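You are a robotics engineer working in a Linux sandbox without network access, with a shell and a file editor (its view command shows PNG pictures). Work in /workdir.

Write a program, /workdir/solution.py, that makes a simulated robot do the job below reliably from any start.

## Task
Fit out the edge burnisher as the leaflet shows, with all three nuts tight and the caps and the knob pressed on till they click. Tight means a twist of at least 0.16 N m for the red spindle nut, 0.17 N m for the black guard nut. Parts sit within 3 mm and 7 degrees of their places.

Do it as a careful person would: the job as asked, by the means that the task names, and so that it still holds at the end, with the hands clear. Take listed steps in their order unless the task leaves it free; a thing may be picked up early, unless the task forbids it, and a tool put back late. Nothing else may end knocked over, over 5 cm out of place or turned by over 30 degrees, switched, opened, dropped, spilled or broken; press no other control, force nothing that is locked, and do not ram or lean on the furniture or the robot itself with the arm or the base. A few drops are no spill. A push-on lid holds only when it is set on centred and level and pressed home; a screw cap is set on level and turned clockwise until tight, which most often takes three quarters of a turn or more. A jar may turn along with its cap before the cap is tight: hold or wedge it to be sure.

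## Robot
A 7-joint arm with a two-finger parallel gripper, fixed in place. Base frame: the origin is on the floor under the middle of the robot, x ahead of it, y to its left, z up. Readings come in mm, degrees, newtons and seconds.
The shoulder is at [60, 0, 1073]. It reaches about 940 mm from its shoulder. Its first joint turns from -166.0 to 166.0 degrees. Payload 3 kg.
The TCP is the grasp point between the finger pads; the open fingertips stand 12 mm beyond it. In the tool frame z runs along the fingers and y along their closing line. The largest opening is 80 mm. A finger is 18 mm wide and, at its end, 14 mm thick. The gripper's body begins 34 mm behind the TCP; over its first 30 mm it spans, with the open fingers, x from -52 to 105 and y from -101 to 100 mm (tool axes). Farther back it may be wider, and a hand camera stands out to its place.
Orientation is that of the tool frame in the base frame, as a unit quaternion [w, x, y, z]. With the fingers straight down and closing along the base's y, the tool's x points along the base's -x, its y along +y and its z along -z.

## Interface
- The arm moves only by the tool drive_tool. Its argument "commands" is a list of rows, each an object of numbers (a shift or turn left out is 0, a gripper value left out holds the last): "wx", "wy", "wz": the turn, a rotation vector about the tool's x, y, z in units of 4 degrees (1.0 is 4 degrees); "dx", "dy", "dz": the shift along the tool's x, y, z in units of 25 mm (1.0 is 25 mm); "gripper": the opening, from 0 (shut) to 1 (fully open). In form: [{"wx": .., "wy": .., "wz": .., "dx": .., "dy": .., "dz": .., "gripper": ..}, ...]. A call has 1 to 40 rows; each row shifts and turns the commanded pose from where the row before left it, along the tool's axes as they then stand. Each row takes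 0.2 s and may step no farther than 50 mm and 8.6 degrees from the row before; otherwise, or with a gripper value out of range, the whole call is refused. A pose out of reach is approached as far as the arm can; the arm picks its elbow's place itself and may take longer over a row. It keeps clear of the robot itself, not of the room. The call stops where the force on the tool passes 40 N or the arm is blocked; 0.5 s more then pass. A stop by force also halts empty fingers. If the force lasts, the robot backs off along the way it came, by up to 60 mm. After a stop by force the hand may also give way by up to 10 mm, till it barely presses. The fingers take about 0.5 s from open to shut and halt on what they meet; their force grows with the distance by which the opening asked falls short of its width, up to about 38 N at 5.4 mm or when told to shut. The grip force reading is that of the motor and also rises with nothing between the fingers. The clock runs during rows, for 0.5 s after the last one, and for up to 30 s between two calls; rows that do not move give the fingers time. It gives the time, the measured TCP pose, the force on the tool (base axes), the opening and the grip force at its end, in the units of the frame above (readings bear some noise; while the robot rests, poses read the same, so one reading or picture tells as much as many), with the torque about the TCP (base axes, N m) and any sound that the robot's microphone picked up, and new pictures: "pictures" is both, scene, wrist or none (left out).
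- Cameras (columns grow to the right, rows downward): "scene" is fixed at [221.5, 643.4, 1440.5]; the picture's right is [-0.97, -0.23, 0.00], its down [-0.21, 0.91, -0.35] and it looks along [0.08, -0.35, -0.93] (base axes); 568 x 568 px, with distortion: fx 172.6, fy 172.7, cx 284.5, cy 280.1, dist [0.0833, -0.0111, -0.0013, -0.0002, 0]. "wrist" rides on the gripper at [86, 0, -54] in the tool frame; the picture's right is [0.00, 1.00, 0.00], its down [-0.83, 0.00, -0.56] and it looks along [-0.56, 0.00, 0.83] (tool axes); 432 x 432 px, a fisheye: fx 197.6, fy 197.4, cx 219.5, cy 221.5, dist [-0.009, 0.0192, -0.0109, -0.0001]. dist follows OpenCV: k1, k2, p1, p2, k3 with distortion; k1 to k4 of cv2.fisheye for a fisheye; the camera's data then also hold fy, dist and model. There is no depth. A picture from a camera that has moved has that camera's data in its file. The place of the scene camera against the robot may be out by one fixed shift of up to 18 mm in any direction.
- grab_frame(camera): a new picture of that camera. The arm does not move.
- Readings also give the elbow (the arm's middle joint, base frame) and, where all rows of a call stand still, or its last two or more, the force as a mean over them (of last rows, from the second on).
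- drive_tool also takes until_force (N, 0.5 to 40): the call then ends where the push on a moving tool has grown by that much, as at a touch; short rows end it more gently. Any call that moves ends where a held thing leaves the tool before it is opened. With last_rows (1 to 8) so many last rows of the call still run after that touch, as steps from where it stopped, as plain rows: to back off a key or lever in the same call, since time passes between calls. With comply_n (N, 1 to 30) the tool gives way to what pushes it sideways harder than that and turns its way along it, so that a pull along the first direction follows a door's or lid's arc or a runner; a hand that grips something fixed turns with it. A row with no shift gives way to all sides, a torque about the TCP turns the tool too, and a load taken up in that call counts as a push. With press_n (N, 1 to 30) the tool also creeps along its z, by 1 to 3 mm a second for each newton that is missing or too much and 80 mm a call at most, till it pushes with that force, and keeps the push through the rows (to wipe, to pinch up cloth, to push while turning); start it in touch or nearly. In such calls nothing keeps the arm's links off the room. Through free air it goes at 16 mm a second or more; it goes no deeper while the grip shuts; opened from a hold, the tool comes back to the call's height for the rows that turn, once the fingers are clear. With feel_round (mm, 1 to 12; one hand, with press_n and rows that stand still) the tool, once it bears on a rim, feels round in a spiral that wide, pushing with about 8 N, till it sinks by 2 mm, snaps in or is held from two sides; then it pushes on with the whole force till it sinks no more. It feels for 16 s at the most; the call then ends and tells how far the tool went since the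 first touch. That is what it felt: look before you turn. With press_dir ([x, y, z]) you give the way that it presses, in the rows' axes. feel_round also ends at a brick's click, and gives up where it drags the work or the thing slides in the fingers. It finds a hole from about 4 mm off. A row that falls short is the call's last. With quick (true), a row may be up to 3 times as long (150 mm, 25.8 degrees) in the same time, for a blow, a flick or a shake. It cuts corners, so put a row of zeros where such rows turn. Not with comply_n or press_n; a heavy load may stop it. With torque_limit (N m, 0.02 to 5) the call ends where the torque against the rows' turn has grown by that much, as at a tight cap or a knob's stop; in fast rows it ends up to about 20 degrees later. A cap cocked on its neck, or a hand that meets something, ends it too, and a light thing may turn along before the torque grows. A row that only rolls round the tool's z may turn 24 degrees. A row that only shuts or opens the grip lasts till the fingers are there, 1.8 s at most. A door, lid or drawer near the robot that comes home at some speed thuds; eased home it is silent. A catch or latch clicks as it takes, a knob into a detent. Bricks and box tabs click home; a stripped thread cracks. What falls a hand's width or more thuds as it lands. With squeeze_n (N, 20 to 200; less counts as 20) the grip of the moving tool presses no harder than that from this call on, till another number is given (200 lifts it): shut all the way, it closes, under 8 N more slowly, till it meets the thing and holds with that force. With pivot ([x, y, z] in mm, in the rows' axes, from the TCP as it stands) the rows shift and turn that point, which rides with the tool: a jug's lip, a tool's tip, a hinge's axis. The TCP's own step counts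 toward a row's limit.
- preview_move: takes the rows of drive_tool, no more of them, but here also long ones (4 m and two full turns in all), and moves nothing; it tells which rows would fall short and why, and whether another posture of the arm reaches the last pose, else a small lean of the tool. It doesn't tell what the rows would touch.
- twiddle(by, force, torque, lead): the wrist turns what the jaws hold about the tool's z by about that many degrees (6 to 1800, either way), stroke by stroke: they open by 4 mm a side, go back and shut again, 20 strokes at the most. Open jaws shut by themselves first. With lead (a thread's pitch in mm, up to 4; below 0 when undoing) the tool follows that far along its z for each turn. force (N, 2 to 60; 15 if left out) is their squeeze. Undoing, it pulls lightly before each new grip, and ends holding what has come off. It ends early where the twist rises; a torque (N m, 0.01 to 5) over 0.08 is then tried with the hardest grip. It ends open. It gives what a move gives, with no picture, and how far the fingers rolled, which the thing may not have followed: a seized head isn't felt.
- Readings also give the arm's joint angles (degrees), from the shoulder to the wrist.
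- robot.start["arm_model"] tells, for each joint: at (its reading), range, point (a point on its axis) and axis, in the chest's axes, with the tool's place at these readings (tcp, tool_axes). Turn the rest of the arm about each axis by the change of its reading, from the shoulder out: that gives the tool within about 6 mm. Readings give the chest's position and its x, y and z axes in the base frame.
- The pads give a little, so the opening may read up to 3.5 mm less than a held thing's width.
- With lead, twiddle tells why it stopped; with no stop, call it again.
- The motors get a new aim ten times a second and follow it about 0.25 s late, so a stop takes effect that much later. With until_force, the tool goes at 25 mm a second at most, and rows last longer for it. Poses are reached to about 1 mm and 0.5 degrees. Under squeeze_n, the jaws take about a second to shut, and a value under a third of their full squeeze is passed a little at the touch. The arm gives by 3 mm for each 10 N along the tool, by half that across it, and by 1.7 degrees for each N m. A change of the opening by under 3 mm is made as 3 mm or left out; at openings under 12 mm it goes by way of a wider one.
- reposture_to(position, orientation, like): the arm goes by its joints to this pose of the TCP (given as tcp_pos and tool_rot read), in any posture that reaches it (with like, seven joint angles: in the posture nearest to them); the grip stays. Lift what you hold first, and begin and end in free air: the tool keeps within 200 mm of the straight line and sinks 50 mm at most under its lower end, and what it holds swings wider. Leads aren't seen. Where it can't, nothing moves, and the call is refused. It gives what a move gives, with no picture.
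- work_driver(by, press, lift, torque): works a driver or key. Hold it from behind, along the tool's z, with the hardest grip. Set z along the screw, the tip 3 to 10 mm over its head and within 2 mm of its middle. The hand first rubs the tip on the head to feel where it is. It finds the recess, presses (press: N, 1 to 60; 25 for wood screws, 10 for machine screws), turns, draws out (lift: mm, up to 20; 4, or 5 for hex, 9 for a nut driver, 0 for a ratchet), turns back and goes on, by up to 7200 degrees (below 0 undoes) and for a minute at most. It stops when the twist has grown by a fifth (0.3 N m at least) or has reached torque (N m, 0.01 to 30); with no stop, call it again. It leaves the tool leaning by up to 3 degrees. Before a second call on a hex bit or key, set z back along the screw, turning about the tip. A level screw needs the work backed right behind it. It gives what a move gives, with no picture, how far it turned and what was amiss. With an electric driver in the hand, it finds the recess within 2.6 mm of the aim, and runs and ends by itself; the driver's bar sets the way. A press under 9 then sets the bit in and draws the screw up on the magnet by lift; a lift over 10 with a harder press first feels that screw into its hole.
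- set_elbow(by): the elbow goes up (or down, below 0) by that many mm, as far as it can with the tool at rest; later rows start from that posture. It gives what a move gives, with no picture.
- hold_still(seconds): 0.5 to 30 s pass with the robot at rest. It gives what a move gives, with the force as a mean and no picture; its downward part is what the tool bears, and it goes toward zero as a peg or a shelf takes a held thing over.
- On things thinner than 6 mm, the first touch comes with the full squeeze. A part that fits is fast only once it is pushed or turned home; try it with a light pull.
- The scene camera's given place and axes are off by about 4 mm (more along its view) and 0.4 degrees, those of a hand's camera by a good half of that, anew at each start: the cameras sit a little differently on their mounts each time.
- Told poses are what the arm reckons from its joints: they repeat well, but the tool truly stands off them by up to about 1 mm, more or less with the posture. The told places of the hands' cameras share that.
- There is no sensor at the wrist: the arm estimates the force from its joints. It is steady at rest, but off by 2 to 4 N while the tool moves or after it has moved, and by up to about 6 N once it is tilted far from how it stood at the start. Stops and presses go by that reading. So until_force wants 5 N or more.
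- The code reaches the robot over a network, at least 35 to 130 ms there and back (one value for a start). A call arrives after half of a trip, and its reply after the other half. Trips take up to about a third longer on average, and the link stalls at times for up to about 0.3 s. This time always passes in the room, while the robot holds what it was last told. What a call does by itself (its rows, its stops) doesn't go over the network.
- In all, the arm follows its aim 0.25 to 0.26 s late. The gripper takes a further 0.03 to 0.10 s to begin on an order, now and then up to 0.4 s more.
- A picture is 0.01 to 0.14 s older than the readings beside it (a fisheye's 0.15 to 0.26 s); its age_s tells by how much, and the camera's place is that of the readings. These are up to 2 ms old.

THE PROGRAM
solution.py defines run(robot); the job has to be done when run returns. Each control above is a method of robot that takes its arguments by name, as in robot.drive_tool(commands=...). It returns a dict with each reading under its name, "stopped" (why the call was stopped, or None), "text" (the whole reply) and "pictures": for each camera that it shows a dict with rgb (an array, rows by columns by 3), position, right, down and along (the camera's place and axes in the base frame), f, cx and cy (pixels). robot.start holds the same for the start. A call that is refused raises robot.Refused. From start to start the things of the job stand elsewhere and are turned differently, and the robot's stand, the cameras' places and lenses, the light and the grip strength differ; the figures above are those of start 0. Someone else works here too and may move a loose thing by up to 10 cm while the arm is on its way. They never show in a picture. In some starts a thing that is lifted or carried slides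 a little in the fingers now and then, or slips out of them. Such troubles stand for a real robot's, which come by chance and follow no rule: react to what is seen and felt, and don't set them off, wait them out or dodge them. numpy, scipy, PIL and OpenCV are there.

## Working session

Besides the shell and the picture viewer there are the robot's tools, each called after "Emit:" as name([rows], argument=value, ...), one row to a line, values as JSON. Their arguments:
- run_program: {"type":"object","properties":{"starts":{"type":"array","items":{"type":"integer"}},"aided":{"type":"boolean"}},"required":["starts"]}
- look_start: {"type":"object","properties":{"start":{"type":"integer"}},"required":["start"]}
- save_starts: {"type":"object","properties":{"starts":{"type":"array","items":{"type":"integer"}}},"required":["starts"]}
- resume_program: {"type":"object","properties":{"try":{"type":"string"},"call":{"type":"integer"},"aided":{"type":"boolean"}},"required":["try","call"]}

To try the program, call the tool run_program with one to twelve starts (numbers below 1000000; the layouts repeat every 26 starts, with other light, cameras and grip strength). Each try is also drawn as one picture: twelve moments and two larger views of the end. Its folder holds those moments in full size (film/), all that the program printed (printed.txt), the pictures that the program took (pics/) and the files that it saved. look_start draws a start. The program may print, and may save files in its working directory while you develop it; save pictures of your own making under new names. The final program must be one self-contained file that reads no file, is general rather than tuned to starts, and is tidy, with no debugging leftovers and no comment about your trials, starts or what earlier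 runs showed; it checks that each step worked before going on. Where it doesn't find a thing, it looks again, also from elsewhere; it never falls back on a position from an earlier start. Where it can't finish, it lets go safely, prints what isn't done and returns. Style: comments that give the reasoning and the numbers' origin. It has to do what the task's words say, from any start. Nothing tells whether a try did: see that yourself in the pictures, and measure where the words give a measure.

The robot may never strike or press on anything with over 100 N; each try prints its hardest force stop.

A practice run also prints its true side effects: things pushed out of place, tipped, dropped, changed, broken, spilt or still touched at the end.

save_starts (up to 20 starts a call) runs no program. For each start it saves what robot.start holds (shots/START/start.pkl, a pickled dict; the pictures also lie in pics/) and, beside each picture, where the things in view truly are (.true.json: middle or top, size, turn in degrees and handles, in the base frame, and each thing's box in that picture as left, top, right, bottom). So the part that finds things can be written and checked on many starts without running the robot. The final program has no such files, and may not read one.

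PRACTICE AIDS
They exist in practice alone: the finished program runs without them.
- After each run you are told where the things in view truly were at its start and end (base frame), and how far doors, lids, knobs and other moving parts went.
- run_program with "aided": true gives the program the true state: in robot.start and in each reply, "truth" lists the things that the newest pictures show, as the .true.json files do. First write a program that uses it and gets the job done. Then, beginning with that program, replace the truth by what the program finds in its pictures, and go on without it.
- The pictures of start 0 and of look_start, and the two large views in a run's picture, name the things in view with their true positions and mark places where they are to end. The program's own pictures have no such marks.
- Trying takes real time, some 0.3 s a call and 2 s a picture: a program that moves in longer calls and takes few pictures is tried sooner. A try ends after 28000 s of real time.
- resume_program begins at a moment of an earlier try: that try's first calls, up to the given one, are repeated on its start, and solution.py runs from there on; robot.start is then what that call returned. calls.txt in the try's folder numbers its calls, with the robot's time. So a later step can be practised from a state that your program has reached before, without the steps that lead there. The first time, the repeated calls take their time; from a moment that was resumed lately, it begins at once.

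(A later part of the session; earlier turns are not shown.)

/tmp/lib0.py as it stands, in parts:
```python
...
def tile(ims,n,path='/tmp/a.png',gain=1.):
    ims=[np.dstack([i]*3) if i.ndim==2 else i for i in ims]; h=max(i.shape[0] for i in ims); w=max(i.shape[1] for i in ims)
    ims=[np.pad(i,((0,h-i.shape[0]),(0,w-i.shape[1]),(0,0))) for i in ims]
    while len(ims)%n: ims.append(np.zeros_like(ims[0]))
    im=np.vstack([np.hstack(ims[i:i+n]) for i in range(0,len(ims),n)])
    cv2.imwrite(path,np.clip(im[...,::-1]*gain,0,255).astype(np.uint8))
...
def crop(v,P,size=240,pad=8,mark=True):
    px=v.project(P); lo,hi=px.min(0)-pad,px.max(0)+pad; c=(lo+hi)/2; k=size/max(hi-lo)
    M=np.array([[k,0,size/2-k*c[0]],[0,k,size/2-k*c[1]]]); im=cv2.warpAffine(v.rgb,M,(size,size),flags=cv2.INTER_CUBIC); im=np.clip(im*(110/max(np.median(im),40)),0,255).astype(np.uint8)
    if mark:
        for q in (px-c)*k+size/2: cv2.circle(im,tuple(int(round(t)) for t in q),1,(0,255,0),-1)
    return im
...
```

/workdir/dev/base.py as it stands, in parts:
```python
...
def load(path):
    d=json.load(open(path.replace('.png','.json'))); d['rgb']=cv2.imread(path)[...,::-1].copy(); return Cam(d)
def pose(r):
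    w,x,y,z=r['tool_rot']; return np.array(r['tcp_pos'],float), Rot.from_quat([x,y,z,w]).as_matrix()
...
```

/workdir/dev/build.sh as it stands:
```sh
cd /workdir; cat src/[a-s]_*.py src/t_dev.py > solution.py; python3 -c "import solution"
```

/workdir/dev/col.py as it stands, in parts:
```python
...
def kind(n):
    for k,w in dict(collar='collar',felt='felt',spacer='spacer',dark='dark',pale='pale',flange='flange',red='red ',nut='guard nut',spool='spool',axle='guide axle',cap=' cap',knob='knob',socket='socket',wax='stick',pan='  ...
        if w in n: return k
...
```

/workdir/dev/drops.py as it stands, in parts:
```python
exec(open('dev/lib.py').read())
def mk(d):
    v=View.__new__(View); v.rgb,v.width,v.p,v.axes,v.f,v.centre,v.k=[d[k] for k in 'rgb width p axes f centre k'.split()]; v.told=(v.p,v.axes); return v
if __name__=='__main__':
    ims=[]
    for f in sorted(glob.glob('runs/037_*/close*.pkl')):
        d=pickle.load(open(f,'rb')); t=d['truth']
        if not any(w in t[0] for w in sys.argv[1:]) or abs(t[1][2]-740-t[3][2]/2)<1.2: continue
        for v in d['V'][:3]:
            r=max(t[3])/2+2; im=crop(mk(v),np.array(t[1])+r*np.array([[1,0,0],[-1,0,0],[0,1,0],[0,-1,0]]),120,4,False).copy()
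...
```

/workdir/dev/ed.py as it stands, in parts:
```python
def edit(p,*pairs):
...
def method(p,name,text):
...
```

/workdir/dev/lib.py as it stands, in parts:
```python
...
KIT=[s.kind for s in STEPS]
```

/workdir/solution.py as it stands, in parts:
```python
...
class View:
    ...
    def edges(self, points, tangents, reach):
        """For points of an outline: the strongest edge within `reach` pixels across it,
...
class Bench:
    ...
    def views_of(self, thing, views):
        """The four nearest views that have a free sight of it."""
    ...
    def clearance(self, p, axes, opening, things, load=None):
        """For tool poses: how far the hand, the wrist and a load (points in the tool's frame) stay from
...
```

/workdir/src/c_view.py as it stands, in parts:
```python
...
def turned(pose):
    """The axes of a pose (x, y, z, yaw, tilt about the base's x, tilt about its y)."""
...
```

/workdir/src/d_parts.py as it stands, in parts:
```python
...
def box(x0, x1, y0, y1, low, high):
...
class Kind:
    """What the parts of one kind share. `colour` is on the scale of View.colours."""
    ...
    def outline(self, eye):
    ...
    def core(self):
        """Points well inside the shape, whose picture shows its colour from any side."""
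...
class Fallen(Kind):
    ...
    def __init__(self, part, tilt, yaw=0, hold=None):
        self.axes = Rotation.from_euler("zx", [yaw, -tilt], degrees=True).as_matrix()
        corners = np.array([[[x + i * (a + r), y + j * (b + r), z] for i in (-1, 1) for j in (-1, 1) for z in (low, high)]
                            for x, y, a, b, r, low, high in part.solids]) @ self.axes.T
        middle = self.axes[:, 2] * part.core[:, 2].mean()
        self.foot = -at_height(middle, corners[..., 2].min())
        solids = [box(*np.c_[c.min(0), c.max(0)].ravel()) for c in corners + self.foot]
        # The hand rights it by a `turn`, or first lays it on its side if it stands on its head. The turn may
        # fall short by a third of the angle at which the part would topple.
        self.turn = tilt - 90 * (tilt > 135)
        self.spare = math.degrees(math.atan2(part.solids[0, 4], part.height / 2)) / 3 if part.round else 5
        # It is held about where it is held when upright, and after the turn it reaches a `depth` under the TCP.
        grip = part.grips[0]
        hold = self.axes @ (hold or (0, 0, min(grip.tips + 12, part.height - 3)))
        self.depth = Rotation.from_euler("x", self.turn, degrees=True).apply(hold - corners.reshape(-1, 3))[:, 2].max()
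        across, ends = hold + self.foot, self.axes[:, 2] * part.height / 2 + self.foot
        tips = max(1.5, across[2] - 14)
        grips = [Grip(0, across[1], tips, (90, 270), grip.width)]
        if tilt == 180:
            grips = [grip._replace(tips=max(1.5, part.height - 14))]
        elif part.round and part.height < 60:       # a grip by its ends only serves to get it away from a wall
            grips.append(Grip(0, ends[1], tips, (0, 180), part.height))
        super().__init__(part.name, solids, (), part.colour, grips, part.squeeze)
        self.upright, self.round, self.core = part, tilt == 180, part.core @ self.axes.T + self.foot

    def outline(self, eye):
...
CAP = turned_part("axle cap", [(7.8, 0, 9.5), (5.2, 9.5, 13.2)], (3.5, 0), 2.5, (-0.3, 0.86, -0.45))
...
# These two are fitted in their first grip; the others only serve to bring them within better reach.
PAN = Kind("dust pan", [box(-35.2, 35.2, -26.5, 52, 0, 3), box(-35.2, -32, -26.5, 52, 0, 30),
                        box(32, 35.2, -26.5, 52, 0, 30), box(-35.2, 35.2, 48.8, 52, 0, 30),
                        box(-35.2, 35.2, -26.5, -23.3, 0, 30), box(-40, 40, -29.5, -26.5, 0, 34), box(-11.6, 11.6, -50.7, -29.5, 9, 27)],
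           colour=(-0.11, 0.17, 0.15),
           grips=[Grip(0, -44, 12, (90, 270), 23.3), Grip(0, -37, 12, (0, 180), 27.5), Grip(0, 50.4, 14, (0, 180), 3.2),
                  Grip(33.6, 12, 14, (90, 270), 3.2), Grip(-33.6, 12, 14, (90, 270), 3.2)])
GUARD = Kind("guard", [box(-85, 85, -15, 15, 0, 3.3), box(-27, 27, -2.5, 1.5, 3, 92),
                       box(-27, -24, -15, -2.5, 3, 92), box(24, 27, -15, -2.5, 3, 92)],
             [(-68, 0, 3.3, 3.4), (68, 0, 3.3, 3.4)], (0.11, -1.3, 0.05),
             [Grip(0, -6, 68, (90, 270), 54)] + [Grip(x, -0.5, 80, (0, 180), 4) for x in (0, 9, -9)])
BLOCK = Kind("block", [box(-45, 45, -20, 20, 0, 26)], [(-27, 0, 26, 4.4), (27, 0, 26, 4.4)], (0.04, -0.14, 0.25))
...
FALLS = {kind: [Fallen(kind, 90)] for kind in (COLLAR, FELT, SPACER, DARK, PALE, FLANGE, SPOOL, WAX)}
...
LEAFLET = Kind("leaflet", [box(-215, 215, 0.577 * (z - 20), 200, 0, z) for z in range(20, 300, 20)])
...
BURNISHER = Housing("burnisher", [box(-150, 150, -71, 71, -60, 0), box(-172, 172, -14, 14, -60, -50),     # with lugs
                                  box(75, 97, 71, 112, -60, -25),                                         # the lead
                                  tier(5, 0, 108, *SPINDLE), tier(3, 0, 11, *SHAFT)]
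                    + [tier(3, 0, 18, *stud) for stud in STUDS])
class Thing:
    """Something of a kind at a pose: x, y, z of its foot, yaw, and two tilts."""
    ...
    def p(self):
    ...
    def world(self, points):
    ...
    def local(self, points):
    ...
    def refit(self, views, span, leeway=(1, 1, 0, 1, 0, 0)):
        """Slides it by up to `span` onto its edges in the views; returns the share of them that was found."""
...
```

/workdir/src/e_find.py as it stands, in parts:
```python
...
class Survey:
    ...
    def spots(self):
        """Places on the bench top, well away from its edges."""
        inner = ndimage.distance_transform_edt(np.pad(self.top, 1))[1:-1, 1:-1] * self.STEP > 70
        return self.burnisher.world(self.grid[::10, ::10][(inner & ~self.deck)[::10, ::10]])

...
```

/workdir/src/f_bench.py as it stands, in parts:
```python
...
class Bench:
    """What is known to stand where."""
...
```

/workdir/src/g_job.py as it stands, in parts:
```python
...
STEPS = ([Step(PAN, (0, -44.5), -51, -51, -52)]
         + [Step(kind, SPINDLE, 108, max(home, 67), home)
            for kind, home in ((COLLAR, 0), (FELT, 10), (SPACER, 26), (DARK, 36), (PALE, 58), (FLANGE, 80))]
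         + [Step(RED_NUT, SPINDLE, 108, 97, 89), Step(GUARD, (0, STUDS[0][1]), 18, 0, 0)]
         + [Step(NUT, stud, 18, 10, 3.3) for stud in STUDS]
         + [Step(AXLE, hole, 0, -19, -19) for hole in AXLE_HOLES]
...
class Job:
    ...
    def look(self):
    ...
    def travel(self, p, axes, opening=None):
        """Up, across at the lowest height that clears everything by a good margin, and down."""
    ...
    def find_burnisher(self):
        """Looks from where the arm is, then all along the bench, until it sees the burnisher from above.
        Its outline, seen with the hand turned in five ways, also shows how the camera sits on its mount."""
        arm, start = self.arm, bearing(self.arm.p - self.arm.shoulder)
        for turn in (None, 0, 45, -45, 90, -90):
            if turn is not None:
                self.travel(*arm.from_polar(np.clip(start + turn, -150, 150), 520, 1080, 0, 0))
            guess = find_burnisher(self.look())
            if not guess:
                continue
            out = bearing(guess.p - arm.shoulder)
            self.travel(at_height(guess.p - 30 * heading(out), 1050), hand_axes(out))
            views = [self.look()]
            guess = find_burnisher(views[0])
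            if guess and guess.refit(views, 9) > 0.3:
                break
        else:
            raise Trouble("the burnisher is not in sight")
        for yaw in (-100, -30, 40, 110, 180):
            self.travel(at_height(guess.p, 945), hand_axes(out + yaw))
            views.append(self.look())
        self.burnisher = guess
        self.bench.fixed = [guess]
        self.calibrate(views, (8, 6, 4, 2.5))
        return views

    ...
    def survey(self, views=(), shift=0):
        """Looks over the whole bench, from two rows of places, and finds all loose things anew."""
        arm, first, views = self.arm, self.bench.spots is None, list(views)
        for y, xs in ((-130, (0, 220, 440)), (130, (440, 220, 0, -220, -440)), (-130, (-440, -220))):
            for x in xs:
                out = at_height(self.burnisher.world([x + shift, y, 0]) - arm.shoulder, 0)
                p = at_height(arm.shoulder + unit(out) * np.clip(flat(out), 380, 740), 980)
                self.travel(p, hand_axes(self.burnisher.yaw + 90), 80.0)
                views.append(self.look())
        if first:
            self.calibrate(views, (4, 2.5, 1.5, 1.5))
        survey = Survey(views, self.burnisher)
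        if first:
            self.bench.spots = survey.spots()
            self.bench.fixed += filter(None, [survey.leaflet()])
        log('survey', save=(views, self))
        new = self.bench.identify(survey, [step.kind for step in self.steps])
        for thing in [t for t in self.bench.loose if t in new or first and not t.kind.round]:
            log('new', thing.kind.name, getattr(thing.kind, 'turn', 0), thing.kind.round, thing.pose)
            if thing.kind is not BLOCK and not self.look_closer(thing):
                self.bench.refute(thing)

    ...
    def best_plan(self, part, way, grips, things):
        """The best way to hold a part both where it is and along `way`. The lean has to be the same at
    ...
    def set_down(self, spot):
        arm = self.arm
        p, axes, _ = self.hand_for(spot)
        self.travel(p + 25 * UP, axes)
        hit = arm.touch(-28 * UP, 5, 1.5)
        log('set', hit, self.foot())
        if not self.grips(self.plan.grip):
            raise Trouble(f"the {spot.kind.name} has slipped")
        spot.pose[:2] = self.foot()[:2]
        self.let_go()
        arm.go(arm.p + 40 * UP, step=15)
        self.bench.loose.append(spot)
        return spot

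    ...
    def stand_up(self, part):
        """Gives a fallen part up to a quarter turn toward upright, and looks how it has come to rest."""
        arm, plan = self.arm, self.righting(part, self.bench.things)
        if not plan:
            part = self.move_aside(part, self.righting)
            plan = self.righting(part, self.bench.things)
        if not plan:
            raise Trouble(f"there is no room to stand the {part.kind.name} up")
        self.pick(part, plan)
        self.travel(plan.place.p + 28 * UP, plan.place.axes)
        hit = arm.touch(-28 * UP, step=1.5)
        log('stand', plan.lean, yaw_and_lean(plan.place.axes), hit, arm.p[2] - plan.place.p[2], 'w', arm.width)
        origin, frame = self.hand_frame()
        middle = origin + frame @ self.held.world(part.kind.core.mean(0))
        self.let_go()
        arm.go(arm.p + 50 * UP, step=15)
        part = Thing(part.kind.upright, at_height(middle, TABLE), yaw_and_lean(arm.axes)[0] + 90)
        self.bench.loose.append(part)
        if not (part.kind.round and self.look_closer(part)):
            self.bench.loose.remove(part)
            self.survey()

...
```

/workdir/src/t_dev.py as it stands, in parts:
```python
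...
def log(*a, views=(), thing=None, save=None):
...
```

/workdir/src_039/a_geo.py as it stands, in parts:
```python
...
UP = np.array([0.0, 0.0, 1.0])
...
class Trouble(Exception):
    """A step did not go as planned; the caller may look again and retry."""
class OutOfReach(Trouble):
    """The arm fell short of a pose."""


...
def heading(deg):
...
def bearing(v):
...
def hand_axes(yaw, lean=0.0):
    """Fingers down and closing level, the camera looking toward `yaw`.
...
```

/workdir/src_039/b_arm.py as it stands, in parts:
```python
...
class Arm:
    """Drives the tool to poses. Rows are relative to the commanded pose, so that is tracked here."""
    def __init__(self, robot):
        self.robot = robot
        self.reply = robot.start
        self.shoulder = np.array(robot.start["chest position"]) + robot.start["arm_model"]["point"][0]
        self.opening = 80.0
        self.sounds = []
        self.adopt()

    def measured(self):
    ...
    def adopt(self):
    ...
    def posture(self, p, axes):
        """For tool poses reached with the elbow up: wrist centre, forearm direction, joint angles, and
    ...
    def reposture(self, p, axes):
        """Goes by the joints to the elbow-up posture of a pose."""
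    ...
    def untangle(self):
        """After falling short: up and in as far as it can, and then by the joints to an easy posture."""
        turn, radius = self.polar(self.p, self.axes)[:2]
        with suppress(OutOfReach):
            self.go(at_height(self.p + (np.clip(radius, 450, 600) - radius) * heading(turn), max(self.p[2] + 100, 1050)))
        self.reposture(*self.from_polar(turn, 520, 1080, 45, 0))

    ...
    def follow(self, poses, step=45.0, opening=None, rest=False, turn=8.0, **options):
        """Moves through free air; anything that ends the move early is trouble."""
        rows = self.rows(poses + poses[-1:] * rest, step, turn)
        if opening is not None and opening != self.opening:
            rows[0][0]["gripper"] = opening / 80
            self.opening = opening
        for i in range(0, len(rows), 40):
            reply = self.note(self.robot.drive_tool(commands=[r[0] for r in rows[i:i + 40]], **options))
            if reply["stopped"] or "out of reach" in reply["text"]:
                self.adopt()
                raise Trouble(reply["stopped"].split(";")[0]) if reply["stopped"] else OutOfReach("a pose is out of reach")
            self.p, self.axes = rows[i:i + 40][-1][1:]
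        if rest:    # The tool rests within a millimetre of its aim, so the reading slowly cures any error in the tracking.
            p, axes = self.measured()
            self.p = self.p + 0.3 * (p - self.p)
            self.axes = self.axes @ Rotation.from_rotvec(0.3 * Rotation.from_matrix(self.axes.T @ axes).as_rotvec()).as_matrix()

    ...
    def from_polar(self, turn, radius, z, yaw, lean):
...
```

View /tmp/a.png

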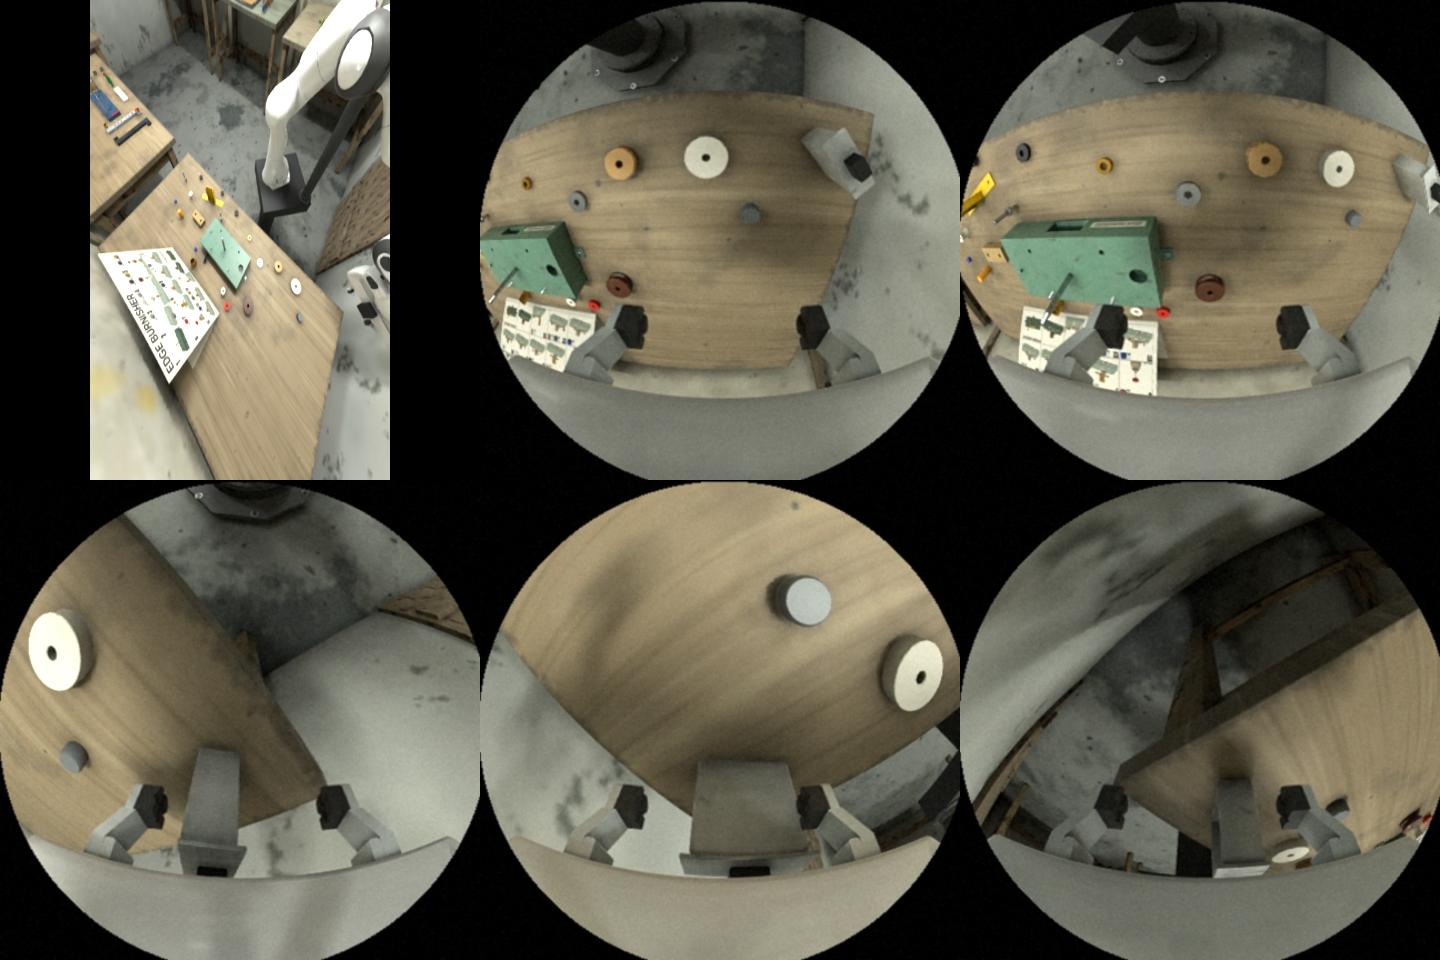

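```bash
cd /workdir && cat > /tmp/v.py <<'EOF'
exec(open('dev/lib.py').read())
np.set_printoptions(precision=0,suppress=True,linewidth=200)
seen=set()
for f in sorted(glob.glob('runs/03[0-9]_*/world.pkl'))[::-1]:
    s=int(f.split('start')[1].split('/')[0])
    if s in seen: continue
    seen.add(s); w=pickle.load(open(f,'rb')); b=Thing(BURNISHER,w['fixed'][0][:3],w['fixed'][0][3]); S=b.local(w['spots']); P=np.array([p[:3] for n,p in w['loose']]); L=b.local(P)
    B=[bearing(p-w['shoulder']) for p in P]
    try: j=json.load(open(f[:-9]+'pics/000_scene.json')); cam=np.array(j['position'])
    except Exception as e: cam=None
    print(s,'bench x',np.array([S[:,0].min()-70,S[:,0].max()+70]),'y',np.array([S[:,1].min()-70,S[:,1].max()+70]),'parts',L.min(0)[:2],L.max(0)[:2],'bear',np.array([min(B),bearing(b.p-w['shoulder']),max(B)]),cam)
EOF
dev/py /tmp/v.py | sort -n; grep -l "blocked" runs/0[23]*/log.txt
```

```text
19 bench x [-650.  690.] y [-250.  390.] parts [-436. -195.] [426. 191.] bear [ 9. 59. 92.] None
26 bench x [-650.  690.] y [-250.  390.] parts [-497. -234.] [507. 164.] bear [ 2. 44. 83.] None
27 bench x [-650.  690.] y [-250.  390.] parts [-517. -211.] [434. 186.] bear [-16.  27.  64.] [ 407. -635. 1289.]
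28 bench x [-650.  690.] y [-250.  390.] parts [-482. -212.] [556. 178.] bear [-55.  13.  62.] None
29 bench x [-650.  690.] y [-250.  390.] parts [-469. -226.] [443. 196.] bear [-38.  10.  53.] None
30 bench x [-650.  690.] y [-250.  390.] parts [-384. -204.] [485. 234.] bear [-47.  11.  47.] None
31 bench x [-650.  650.] y [-250.  390.] parts [-449. -209.] [436. 148.] bear [-1. 44. 83.] None
32 bench x [-650.  690.] y [-250.  390.] parts [-500. -207.] [510. 265.] bear [-0. 59. 96.] None
33 bench x [-650.  690.] y [-250.  390.] parts [-478. -217.] [677. 163.] bear [-13.  49.  92.] [ 398.  642. 1441.]
34 bench x [-650.  690.] y [-250.  390.] parts [-499. -218.] [472. 155.] bear [-4. 44. 96.] None
35 bench x [-650.  690.] y [-250.  390.] parts [-464. -198.] [533. 145.] bear [-4. 35. 81.] None
36 bench x [-650.  690.] y [-250.  390.] parts [-531. -208.] [543. 160.] bear [ 1. 49. 94.] None
37 bench x [-650.  690.] y [-250.  390.] parts [-532. -214.] [440. 231.] bear [ 4. 44. 86.] None
38 bench x [-650.  690.] y [-250.  390.] parts [-443. -229.] [475. 118.] bear [-52.  -4.  33.] None
39 bench x [-650.  690.] y [-250.  390.] parts [-462. -205.] [488. 207.] bear [ 2. 49. 87.] [ 218.  643. 1441.]
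40 bench x [-650.  690.] y [-250.  390.] parts [-432. -201.] [454. 167.] bear [-10.  36.  66.] None
41 bench x [-650.  690.] y [-250.  390.] parts [-358. -179.] [424. 287.] bear [ 1. 49. 85.] [  62.  502. 1283.]
42 bench x [-650.  690.] y [-250.  390.] parts [-367. -217.] [514. 160.] bear [ 2. 58. 95.] [  57.  648. 1281.]
43 bench x [-650.  690.] y [-250.  390.] parts [-372. -209.] [556. 167.] bear [-1. 44. 84.] [ 223.  641. 1282.]
44 bench x [-650.  690.] y [-250.  390.] parts [-418. -224.] [510. 154.] bear [-5. 44. 91.] [ 399.  642. 1441.]
45 bench x [-650.  690.] y [-250.  390.] parts [-436. -195.] [426. 192.] bear [ 9. 59. 92.] [  51.  641. 1441.]
52 bench x [-650.  690.] y [-230.  390.] parts [-497. -234.] [507. 164.] bear [ 2. 44. 83.] [ 228.  645. 1442.]
53 bench x [-650.  690.] y [-250.  390.] parts [-517. -211.] [434. 186.] bear [-17.  27.  64.] [  61.  497. 1443.]
54 bench x [-650.  690.] y [-250.  390.] parts [-482. -212.] [556. 178.] bear [-55.  13.  62.] [  62.  492. 1285.]
55 bench x [-650.  690.] y [-250.  390.] parts [-468. -226.] [442. 196.] bear [-38.  10.  53.] [ 407. -636. 1447.]
runs/023_start0/log.txt
runs/023_start1/log.txt
runs/023_start11/log.txt
```

```bash
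cd /workdir && cat > /tmp/v.py <<'EOF'
exec(open('dev/drops.py').read().split("if __name__")[0])
np.set_printoptions(precision=1,suppress=True,linewidth=200)
ims=[]
for n,turn in ((1,180),(2,180),(6,0),(7,0)):
    d=pickle.load(open(f'runs/040_start44/p{n:03d}.pkl','rb')); v=mk(d); k=FALLS[PAN][1]; t=Thing(k,d['pose'][:3],d['pose'][3]+turn)
    print(t.pose,[x for x in d['truth'] if 'pan' in x[0]]); s=t.refit([v],8); print(s,t.pose); 
    P=t.world(k.outline(t.local(v.p))[:,:3]); ims+=[crop(v,P,320,12,False),crop(v,P,320,12,True)]
    print(t.refit([v],0,(2,2,2,2,3,3)),t.pose)
tile(ims,4)
EOF
dev/py /tmp/v.py
```

```text
[261.3 624.6 740.  167.    0.    0. ] [('grey dust pan', [260.0, 626.0, 756.0], 168.0, [80.0, 103.0, 34.0])]
0.30404133 [258.9 626.1 740.  170.2   0.    0. ]
0.30904436 [258.8 625.9 740.  169.9  -0.    0.9]
[260.3 626.4 740.  168.4   0.    0. ] [('grey dust pan', [260.0, 626.0, 756.0], 168.0, [80.0, 103.0, 34.0])]
0.7970712325152229 [260.1 625.8 740.  168.5   0.    0. ]
0.7994055467493394 [260.1 625.8 739.5 168.5   0.1   0. ]
[191.5 630.2 740.  134.4   0.    0. ] [('grey dust pan', [191.0, 630.0, 756.0], 135.0, [80.0, 103.0, 34.0])]
0.3451712199619838 [194.6 632.  740.  134.1   0.    0. ]
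0.47669145796034074 [194.7 632.1 739.4 133.8  -0.    2.1]
[191.3 630.5 740.  134.5   0.    0. ] [('grey dust pan', [191.0, 630.0, 756.0], 135.0, [80.0, 103.0, 34.0])]
0.6311009270804269 [191.3 630.5 740.  134.5   0.    0. ]
0.6670216151646206 [191.6 630.5 740.2 134.4  -0.   -0.6]
```

View /tmp/a.png

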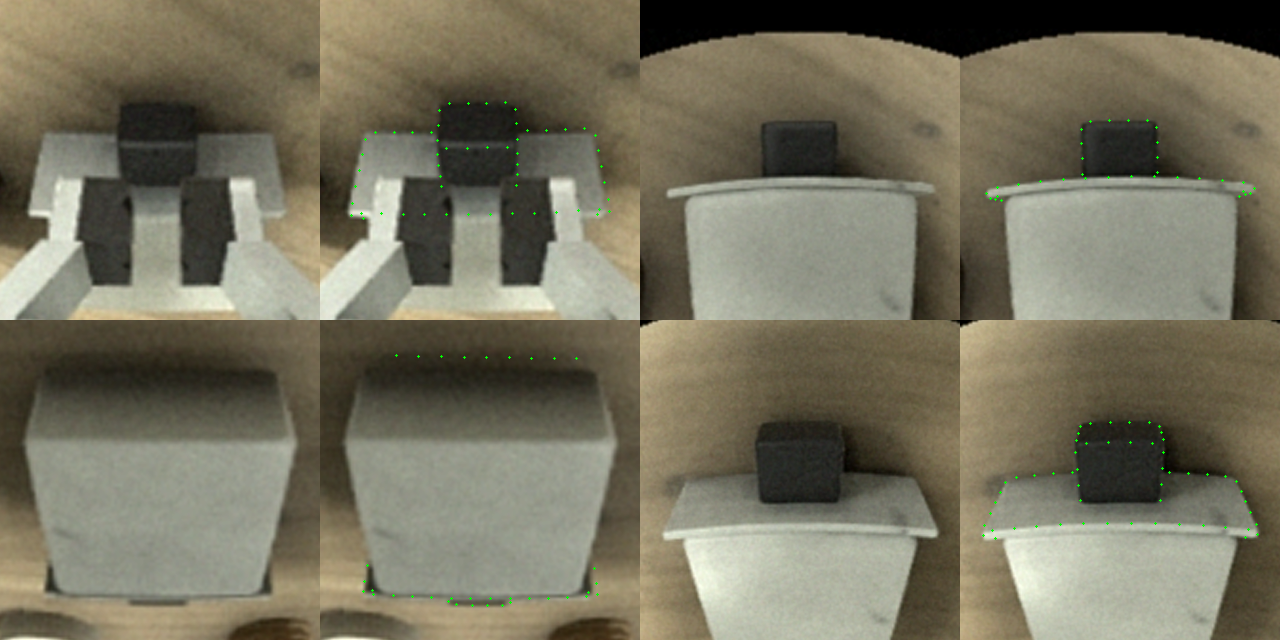

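```bash
cd /workdir && cat > /tmp/v.py <<'EOF'
exec(open('dev/drops.py').read().split("if __name__")[0])
np.set_printoptions(precision=2,suppress=True,linewidth=200)
NEW=Kind('p',[box(-32, 32, -23.3, 48.8, 0, 3), box(-35.2, -32, -26.5, 52, 0, 30), box(32, 35.2, -26.5, 52, 0, 30), box(-32, 32, 48.8, 52, 0, 30), box(-32, 32, -26.5, -23.3, 0, 30), box(-40, 40, -29.5, -26.5, 0, 34), box(-11.6, 11.6, -50.7, -29.5, 9, 27)])
R={}
for lg in sorted(glob.glob('runs/03[4569]_*/log.txt')):
    for l in open(lg):
        if ' look dust pan' in l and '039_start44' not in lg:
            n=int(l.split()[2][1:])
            for i in range(4):
                d=pickle.load(open(lg[:-7]+f'p{n+i:03d}.pkl','rb')); v=mk(d)
                if d['kind']!='dust pan': break
                r=[]
                for k in (PAN,NEW):
                    t=Thing(k,[0,0,0]); t.pose=d['pose'].copy(); s=t.refit([v],0,(0.3, 0.5, 0.3, 0.5, 0.3, 0.3) if d['tag']=='check' else (1,1,.7,1,0,0)); r.append([s,*((t.p-d['pose'][:3])@turned(t.pose)),*(t.pose-d['pose'])[3:]])
                R.setdefault(d['tag'],[]).append(r)
for k,r in R.items():
    r=np.array(r); print(k,len(r)); print(np.median(r,0)); print(r.std(0))
EOF
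dev/py /tmp/v.py
```

```text
look 48
[[ 0.72 -0.02 -0.03 -0.4   0.01  0.    0.  ]
 [ 0.72 -0.02 -0.04 -0.49  0.02  0.    0.  ]]
[[0.06 0.09 0.14 0.39 0.04 0.   0.  ]
 [0.07 0.13 0.15 0.41 0.05 0.   0.  ]]
near 39
[[ 0.62  0.04  0.23 -0.19  0.01  0.    0.  ]
 [ 0.61  0.    0.23 -0.26 -0.01  0.    0.  ]]
[[0.16 0.35 0.4  0.33 0.14 0.   0.  ]
 [0.15 0.4  0.41 0.34 0.16 0.   0.  ]]
grip 35
[[ 0.35 -0.   -0.06 -0.01 -0.01  0.    0.  ]
 [ 0.34  0.03 -0.06 -0.01 -0.01  0.    0.  ]]
[[0.17 0.25 0.34 0.34 0.19 0.   0.  ]
 [0.13 0.23 0.34 0.34 0.19 0.   0.  ]]
check 26
[[ 0.14  0.    0.   -0.   -0.    0.    0.  ]
 [ 0.14  0.    0.   -0.   -0.    0.    0.  ]]
[[0.05 0.   0.03 0.06 0.01 0.01 0.05]
 [0.05 0.   0.03 0.06 0.01 0.01 0.05]]
```

```bash
cd /workdir && cat > /tmp/e2.py <<'EOF'
exec(open('dev/ed.py').read())
edit('src/d_parts.py',('''[box(-35.2, 35.2, -26.5, 52, 0, 3), box(-35.2, -32, -26.5, 52, 0, 30),
                        box(32, 35.2, -26.5, 52, 0, 30), box(-35.2, 35.2, 48.8, 52, 0, 30),
                        box(-35.2, 35.2, -26.5, -23.3, 0, 30), box(-40, 40, -29.5, -26.5, 0, 34), box(-11.6, 11.6, -50.7, -29.5, 9, 27)],''',
'''[box(-32, 32, -23.3, 48.8, 0, 3), box(-35.2, -32, -26.5, 52, 0, 30), box(32, 35.2, -26.5, 52, 0, 30),
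                        box(-32, 32, 48.8, 52, 0, 30), box(-32, 32, -26.5, -23.3, 0, 30),
                        box(-40, 40, -29.5, -26.5, 0, 34), box(-11.6, 11.6, -50.7, -29.5, 9, 27)],'''))
edit('src/a_geo.py',('''"""The arm fell short of a pose."""''','''"""The arm fell short of a pose, or was blocked."""'''))
edit('src/b_arm.py',('''        self.opening = 80.0
        self.sounds = []
        self.adopt()
''','''        self.opening = self.width
        self.sounds = []
        self.adopt()
        self.front = bearing(self.p - self.shoulder)
'''),
('''                raise Trouble(reply["stopped"].split(";")[0]) if reply["stopped"] else OutOfReach("a pose is out of reach")
''','''                why = (reply["stopped"] or "a pose is out of reach").split(";")[0]
                raise OutOfReach(why) if "reach" in why or "blocked" in why else Trouble(why)
'''),
('''self.reposture(*self.from_polar(turn, 520, 1080, 45, 0))''','''self.reposture(*self.from_polar(turn + np.clip(self.front - turn, -20, 20), 520, 1080, 45, 0))'''))
edit('src/e_find.py',('''"""Places on the bench top, well away from its edges."""''','''"""Places on the bench top, well away from its edges and no farther out than the kit is laid."""'''),
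('''[(inner & ~self.deck)[::10, ::10]]''','''[(inner & ~self.deck & (abs(self.grid[..., 0]) < 520))[::10, ::10]]'''))
method('src/g_job.py','look_closer','''
    def look_round(self, thing, sides):
        """Pictures of a part from low down, with the hand staying over the bench, since a wall may stand at its end.
        As it is not yet sure how the part rests, it is given room for the greatest height that it may have."""
        arm, bench, part, views = self.arm, self.bench, thing.kind.upright, []
        solids = thing.kind.solids.copy()
        solids[:, 6] = max(kind.height for kind in (part, *FALLS[part]))
        bench.fixed.append(Thing(Kind("room", solids), thing.p, thing.yaw))
        try:
            for side in thing.yaw + np.array(sides):
                tries = [(thing.p + rise * UP - (part.radius + back) * heading(side + turn), hand_axes(side + turn))
                         for back, rise in ((57, 70), (57, 100), (57, 130), (125, 130)) for turn in (0, 25, -25)]
                for p, axes in tries:
                    if (arm.posture(p, axes)[3] > 2 and abs(self.burnisher.local(p + 105 * axes[:, 0])[0]) < 650
                            and bench.clearance(p[None], axes[None], 80, bench.things)[0] > 20):
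                        self.travel(p, axes, 80.0)
                        views.append(self.look())
                        break
        finally:
            bench.fixed.pop()
        return bench.views_of(thing, views)

    def look_closer(self, thing):
        """From above, a part's head is hard to tell from its foot, or its front from its back.
        This corrects how it lies or stands, and returns False if the part is not there at all."""
        part = thing.kind.upright
        views = self.look_round(thing, (90, 270) if part.round else (90, 180, 270, 0))
        if not views:
            return True
        guesses = [Thing(kind, thing.p, thing.yaw + turn) for kind in (part, *FALLS[part])
                   for turn in range(0, 360, 360 if kind.round else 30 if part.round else 90)]
        shares = np.array([guess.refit(views, 6 if part.round else 9) for guess in guesses])
        # The open side of the guard or the pan shows the edges of the closed one and more, so their number counts.
        lengths = [part.round or sum(len(guess.kind.outline(guess.local(v.p))) for v in views) for guess in guesses]
        best = guesses[np.argmax((shares - shares.max() / 2) * lengths)]
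        log('closer', len(views), [(round(s, 2), n, (part, *FALLS[part]).index(g.kind), round(g.yaw - thing.yaw)) for s, n, g in sorted(zip(shares, lengths, guesses), key=lambda x: -(x[0] - shares.max() / 2) * x[1])[:4]].__repr__().replace('np.float64', ''), views=views, thing=best)
        if shares.max() > 0.2:
            thing.kind, thing.pose = best.kind, best.pose
        return shares.max() > 0.2
''')
edit('src/g_job.py',('''if not (part.kind.round and self.look_closer(part)):''','''if not self.look_closer(part):'''),
('''        arm, start = self.arm, bearing(self.arm.p - self.arm.shoulder)
''','''        arm = self.arm
'''),('np.clip(start + turn, -150, 150)','np.clip(arm.front + turn, -100, 100)'))
EOF
python3 /tmp/e2.py && sh dev/build.sh && cat dev/t_deck.py >> solution.py
cat > /tmp/v.py <<'EOF'
exec(open('dev/drops.py').read().split("if __name__")[0])
for k in (PAN,GUARD):
    for f in (k,*FALLS[k]): print(k.name,f.core.mean(0).round(1), f.radius)
EOF
dev/py /tmp/v.py
```

```text
dust pan [ 2.6 -9.  14.6] 62.7936302502093
dust pan [ 2.6 -0.  61. ] 44.474609911148384
dust pan [ 2.6  9.  18.6] 63.366741164078945
guard [-0.4 -0.3 22.6] 86.31338250816034
guard [-0.4  0.  12.5] 88.44329738607739
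guard [ 0.4 -0.  14.7] 87.94548461665966
```

```bash
cd /workdir && cat > /tmp/e3.py <<'EOF'
exec(open('dev/ed.py').read())
edit('src/d_parts.py',('''        solids = [box(*np.c_''','''        self.middle = middle + self.foot
        solids = [box(*np.c_'''))
edit('src/g_job.py',('part.kind.core.mean(0)','part.kind.middle'))
EOF
python3 /tmp/e3.py && sh dev/build.sh && cat dev/t_deck.py >> solution.py
```

```text
(no output)
```

Emit:
resume_program(try="039_start44", call=152, aided=true)

```text
start 44: the program ran to its end; ended at 3328 s after 1437 calls; force stops 0; side effects: none; picture: runs/041_start44/film.png
truly, at the start (base frame, mm): steel drive collar middle [242.0, 455.0, 745.0], turned 67.0 degrees; white felt wheel middle [50.0, 571.0, 748.0], turned -113.0 degrees; brass wheel spacer middle [292.0, 337.0, 745.0], turned 71.0 degrees; dark wide-groove wheel middle [346.0, 606.0, 751.0], turned -60.0 degrees; pale three-groove wheel middle [133.0, 487.0, 751.0], turned 98.0 degrees; black top flange middle [369.0, 195.0, 744.0], turned 53.0 degrees; grey dust pan middle [209.0, 657.0, 757.0], turned -154.0 degrees; yellow guard middle [544.0, 98.0, 786.0], turned 154.0 degrees; steel guide axle middle [481.0, 217.0, 773.0], turned -177.0 degrees; white guide spool middle [484.0, 539.0, 756.0], turned 126.0 degrees; steel guide axle middle [750.0, -42.0, 773.0], turned 169.0 degrees; white guide spool middle [300.0, 275.0, 756.0], turned -164.0 degrees; brass wax socket middle [665.0, 403.0, 758.0], turned -16.0 degrees; orange wax stick middle [763.0, 168.0, 766.0], turned 172.0 degrees; red spindle nut middle [466.0, 590.0, 747.0], turned 32.0 degrees; blue axle cap middle [819.0, 76.0, 746.0], turned 2.0 degrees
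truly, at the end (base frame, mm): white felt wheel middle [462.0, 391.0, 818.0], turned -150.0 degrees; dark wide-groove wheel middle [461.0, 391.0, 847.0], turned -49.0 degrees; pale three-groove wheel middle [462.0, 391.0, 869.0], turned 60.0 degrees; black top flange middle [462.0, 391.0, 884.0], turned 30.0 degrees; grey dust pan middle [429.0, 358.0, 765.0], turned -45.0 degrees; yellow guard middle [497.0, 426.0, 846.0], turned -45.0 degrees; white guide spool middle [376.0, 411.0, 824.0], turned -173.0 degrees; steel guide axle middle [376.0, 411.0, 814.0], turned 109.0 degrees; white guide spool middle [482.0, 305.0, 824.0], turned -134.0 degrees; brass wax socket middle [665.0, 403.0, 758.0], turned -16.0 degrees; orange wax stick middle [763.0, 168.0, 766.0], turned 172.0 degrees; red spindle nut middle [462.0, 391.0, 897.0], turned -22.0 degrees; blue axle cap middle [482.0, 305.0, 847.0], turned 21.0 degrees; black guard nut middle [449.0, 474.0, 811.0], turned 138.0 degrees; blue axle cap middle [703.0, 410.0, 746.0], turned -146.0 degrees; black guard nut middle [545.0, 378.0, 811.0], turned -14.0 degrees
Stopped: the hand cannot get at the axle cap. Not done: axle cap, speed knob, wax socket, wax stick
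```

```bash
cd /workdir && grep -E "DROPPED|TROUBLE| new |closer|resurvey|stand |STOPPED" runs/041_start44/log.txt | sed 's/ at \[.*//; s/[()]//g; s/, True//g' | grep -v "for a test" | cut -c1-150
```

```text
384 c54  new guard 0 False [544.81 97.61 740 154.27 0 0]
442 c68  new block 0 False [644.1 198 740 134.91 0 0]
442 c68  new dust pan 0 False [260.49 625.22 740 -12 0 0]
478 c84 p000 closer 3 [0.54, 275, 2, 180, 0.36, 416, 0, 0, 0.21, 328, 1, 180, 0.17, 282, 2, 5] ERR [0.7 -0.8 1.1]
521 c100  stand -26 [-150 61] False 0.00 w 24.00
542 c110 p004 closer 2 [0.35, 207, 1, -1, 0.24, 297, 1, 180, 0.09, 206, 2, 89, 0.08, 208, 2, 181] ERR [-1.7 -0.8 0.4]
611 c145  stand -40 [-70 50] False -0.09 w 23.80
629 c153 p011 closer 2 [0.46, 295, 0, 1, 0.38, 208, 2, 181, 0.2, 235, 1, 14, 0.19, 203, 2, 273] ERR [-0.1 0.6 0]
694 c186  TROUBLE dust pan: the pan does not go in
756 c227  new dust pan 87 False [191.94 631.23 740 135.14 0 0]
820 c243 p019 closer 4 [0.5, 581, 0, 180, 0.36, 390, 2, 0, 0.26, 445, 1, 181, 0.18, 398, 2, 89] ERR [-0.3 -0.4 0]
820 c243  resurvey 
909 c290  DROPPED drive collar [-40.51 56]
972 c331  new drive collar 0 True [249.96 517.55 740 -45 0 0]
998 c339 p027 closer 2 [0.5, 0, 0, 0.2, 1, 52, 0.2, 1, 175, 0.19, 1, -6] ERR [0.7 0.4 -0.2]
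998 c339  resurvey 
1235 c489  DROPPED top flange [-55.46 16.78]
1284 c524  new top flange 0 True [446.44 428.66 800 -45 0 0]
1311 c530 p056 closer 2 [0.49, 0, 0, 0.27, 1, 196, 0.27, 1, 164, 0.27, 1, 198] ERR [0.8 -0.4 0.4]
1311 c530  resurvey 
1353 c555  STOPPED drive_tool stopped in row 10: it sank and bears again, or is held from two sides; the commanded pose is now the measured one
1398 c577  DROPPED spindle nut [-75.14 -39.96]
1459 c614  new spindle nut 0 True [248.31 375.29 740 -45 0 0]
1485 c622 p065 closer 2 [0.73, 0, 0, 0.36, 2, 183, 0.35, 2, 182, 0.35, 3, 0] ERR [0.5 -0 0.6]
1485 c622  resurvey 
1522 c643  STOPPED drive_tool stopped in row 10: it sank and bears again, or is held from two sides; the commanded pose is now the measured one
1633 c658  STOPPED twiddle the twist at the wrist rose to the torque asked for
2144 c858  STOPPED drive_tool stopped in row 16: the held thing left the tool; the commanded pose is now the measured one
2148 c858  TROUBLE guard nut: stopped in row 16: the held thing left the tool
2195 c893  new axle cap 0 True [703.49 410.15 740 -45 0 0]
2221 c896 p084 closer 1 [0.62, 0, 0, 0.53, 1, -41, 0.52, 1, 318, 0.51, 1, 318] ERR [-115 334.9 0.6]
2221 c896  new guard nut 0 True [737.46 366.34 740 -45 0 0]
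2225 c899 p085 closer 1 [0.6, 0, 0, 0.54, 3, 0, 0.53, 1, 339, 0.51, 1, -22]
2225 c899  resurvey 
2267 c918  STOPPED drive_tool stopped in row 10: it sank and bears again, or is held from two sides; the commanded pose is now the measured one
2628 c1064  STOPPED drive_tool stopped in row 10: it sank and bears again, or is held from two sides; the commanded pose is now the measured one
2804 c1173  TROUBLE axle cap: the hand cannot get at the axle cap
2855 c1205  new axle cap 0 True [703.44 410.24 740 -45 0 0]
2872 c1208 p116 closer 1 [0.55, 0, 0, 0.53, 1, 204, 0.51, 2, 0, 0.49, 1, 205] ERR [221.6 105.9 -100.4]
2872 c1208  resurvey 
2872 c1208  TROUBLE axle cap: the hand cannot get at the axle cap
2927 c1242  new axle cap 0 True [703.38 409.99 740 -45 0 0]
2949 c1245 p117 closer 1 [0.56, 1, 195, 0.55, 0, 0, 0.54, 1, 198, 0.54, 1, 199] ERR [218.6 103.7 -99.2]
2949 c1245  resurvey 
2949 c1245  TROUBLE axle cap: the hand cannot get at the axle cap
2999 c1281  new axle cap 0 True [703.59 410.15 740 -45 0 0]
3019 c1284 p118 closer 1 [0.58, 0, 0, 0.51, 1, 196, 0.5, 1, 276, 0.49, 2, 0] ERR [221.8 106.2 -100.4]
3019 c1284  resurvey 
3019 c1284  TROUBLE axle cap: the hand cannot get at the axle cap
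3076 c1318  new axle cap 0 True [703.35 410.24 740 -45 0 0]
3095 c1321 p119 closer 1 [0.52, 0, 0, 0.5, 1, 199, 0.5, 1, 198, 0.49, 1, 186] ERR [221.5 106 -100.4]
3095 c1321  resurvey 
3095 c1321  TROUBLE axle cap: the hand cannot get at the axle cap
3154 c1357  new axle cap 0 True [703.45 410.18 740 -45 0 0]
3175 c1362 p120 closer 1 [0.58, 0, 0, 0.51, 1, 311, 0.51, 1, 195, 0.5, 1, 201] ERR [221.4 105.4 -100.4]
3175 c1362  resurvey 
3175 c1362  TROUBLE axle cap: the hand cannot get at the axle cap
3226 c1394  new axle cap 0 True [703.19 410.07 740 -45 0 0]
3245 c1397 p121 closer 1 [0.58, 0, 0, 0.53, 1, 315, 0.53, 2, 0, 0.51, 1, 199] ERR [221.2 105.7 -100.4]
3245 c1397  resurvey 
3245 c1397  TROUBLE axle cap: the hand cannot get at the axle cap
3299 c1431  new axle cap 0 True [703.38 410.08 740 -45 0 0]
3316 c1434 p122 closer 1 [0.58, 0, 0, 0.57, 1, -35, 0.53, 1, 202, 0.52, 1, 201] ERR [221.9 106.3 -100.4]
3316 c1434  resurvey 
3316 c1434  TROUBLE axle cap: the hand cannot get at the axle cap
```

```bash
cd /workdir && cat > dev/off.py <<'EOF'
exec(open('dev/drops.py').read().split("if __name__")[0])
np.set_printoptions(precision=1,suppress=True,linewidth=200)
def log(*a,**k): pass
KINDS={k.name:k for k in KIT+[BLOCK,BURNISHER,LEAFLET]}
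def load(f):
    d=pickle.load(open(f,'rb')); w=pickle.load(open(f.rsplit('/',1)[0]+'/world.pkl','rb'))
    job=Job.__new__(Job); arm=job.arm=Arm.__new__(Arm); arm.shoulder=w['shoulder']; job.bench=B=Bench(arm); B.spots=w['spots']
    def T(n,p): t=Thing(KINDS[n],p[:3]); t.pose=p.copy(); return t
    B.fixed=[T(*x) for x in d['fixed']]; B.loose=[T(*x) for x in d['loose']]; job.burnisher=B.fixed[0]; job.steps=STEPS[-d['left']:]; job.held=None
    return job,[mk(v) for v in d['V']],d,w
EOF
cat > /tmp/v.py <<'EOF'
exec(open('dev/off.py').read())
job,V,d,w=load('runs/041_start44/s1205.pkl'); b=job.burnisher; B=job.bench
print([(n,b.local(p[:3])[:2]) for n,p in w['loose'] if b.local(p[:3])[1]>60])
print('leaf',b.local(B.fixed[1].p),B.fixed[1].yaw-b.yaw)
cap=Thing(CAP,[703.4,410.2,740]); print(b.local(cap.p),B.fixed[1].local(cap.p))
for name,th in (('all',B.things),('fixed',B.fixed),('first',B.fixed[:2]),('noleaf',B.fixed[:1]+B.fixed[2:])):
    p=job.best_plan(cap,[],CAP.grips,th); print(name,p.score,p.lean)
EOF
dev/py /tmp/v.py; grep -E "^(6[3-9][0-9]|21[0-9][0-9]) " runs/041_start44/log.txt | cut -c1-170; dev/py - <<'EOF'
exec(open('dev/lib.py').read())
tile([pickle.load(open(f'runs/041_start44/p{n:03d}.pkl','rb'))['rgb'] for n in (84,116,117)],3,gain=1.4)
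EOF
```

```text
[('spindle nut', array([-137.8,  146.2])), ('guide spool', array([-88.9, 122.4])), ('dark wheel', array([-234.3,   71.8])), ('axle cap', array([176.9, 108.2])), ('wax socket', array([135.3, 154.5]))]
leaf [ 91. 193. -60.] 0.0
[157.2 186.2 -60. ] [66.2 -6.8  0. ]
all -1 None
fixed -1 None
first -1 None
noleaf 18.5 0
639 c156 p012 look dust pan share 0.67 colour 0.10 moved [0.59 0.07 0 -0.28 0 0] ERR [0.5 0.6 0]
645 c160 p013 near 0.71 0.10 ERR [0.5 0.6 0]
650 c163 p014 grip 0.64 z 740.72 w 3.00 lean 46 score 14.33 18.50 ERR [1.2 -1.4 0.7]
651 c165  NEW grey dust pan [191 630 812] [80 103 34] tcp [281 846 793]
660 c167  set True [192.46 630.46 740.91]
671 c172 p015 look dust pan share 0.80 colour 0.34 moved [-1.09 0.19 0 0.14 0 0] ERR [0.4 -0.4 0]
676 c176 p016 near 0.63 0.49 ERR [0.4 -0.4 0]
682 c179 p017 grip 0.66 z 740.11 w 23.60 lean 0 score 18.50 16.24 ERR [0.3 -0.4 0.1]
683 c181  NEW grey dust pan [379 308 942] [80 103 34] tcp [232 612 789]
688 c182  NEW grey dust pan [371 300 772] [80 103 34] tcp [348 277 952]
690 c183 p018 check 0.15  moved [-0.05 0 -0.11 -0.01 0 -0.08] w 23.50 ERR [0.2 -0.1 3.7]
690 c183  deck [0 0 0] 0.00
693 c185  slid True [0.18 -121.62 -52.16] F [-1.8 -3.5 0.8]
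694 c186  TROUBLE dust pan: the pan does not go in at [339.38 268.42 772.8] [44.98 0.12] [45.6 17.1 -1.1 155.9 2.2 7 -2.6]
694 c186  == dust pan
696 c189  NEW grey dust pan [193 630 944] [80 103 34] tcp [339 268 788]
2125 c844  turns 7.79 S----SSS z 0.10
2126 c846 p080 height 0.00 0.63 0.90
2126 c846  == guard nut
2132 c849 p081 look guard nut share 0.83 colour 0.48 moved [-0.29 0.31 0 0 0 0]
2137 c853 p082 near 0.79 0.20
2143 c856 p083 grip 0.70 z 740.25 w 24.20 lean 22 score 18.50 18.50
2144 c858  STOPPED drive_tool stopped in row 16: the held thing left the tool; the commanded pose is now the measured one
2144 c858  heard: thud
2148 c858  TROUBLE guard nut: stopped in row 16: the held thing left the tool at [560.4 338.9 953.2] [-254.75 22.13] [19.6 23.8 22.4 105 -31.6 66.8 -48]
2148 c858  == guard nut
2195 c893  survey
2195 c893  new axle cap 0 True [703.49 410.15 740 -45 0 0]
```

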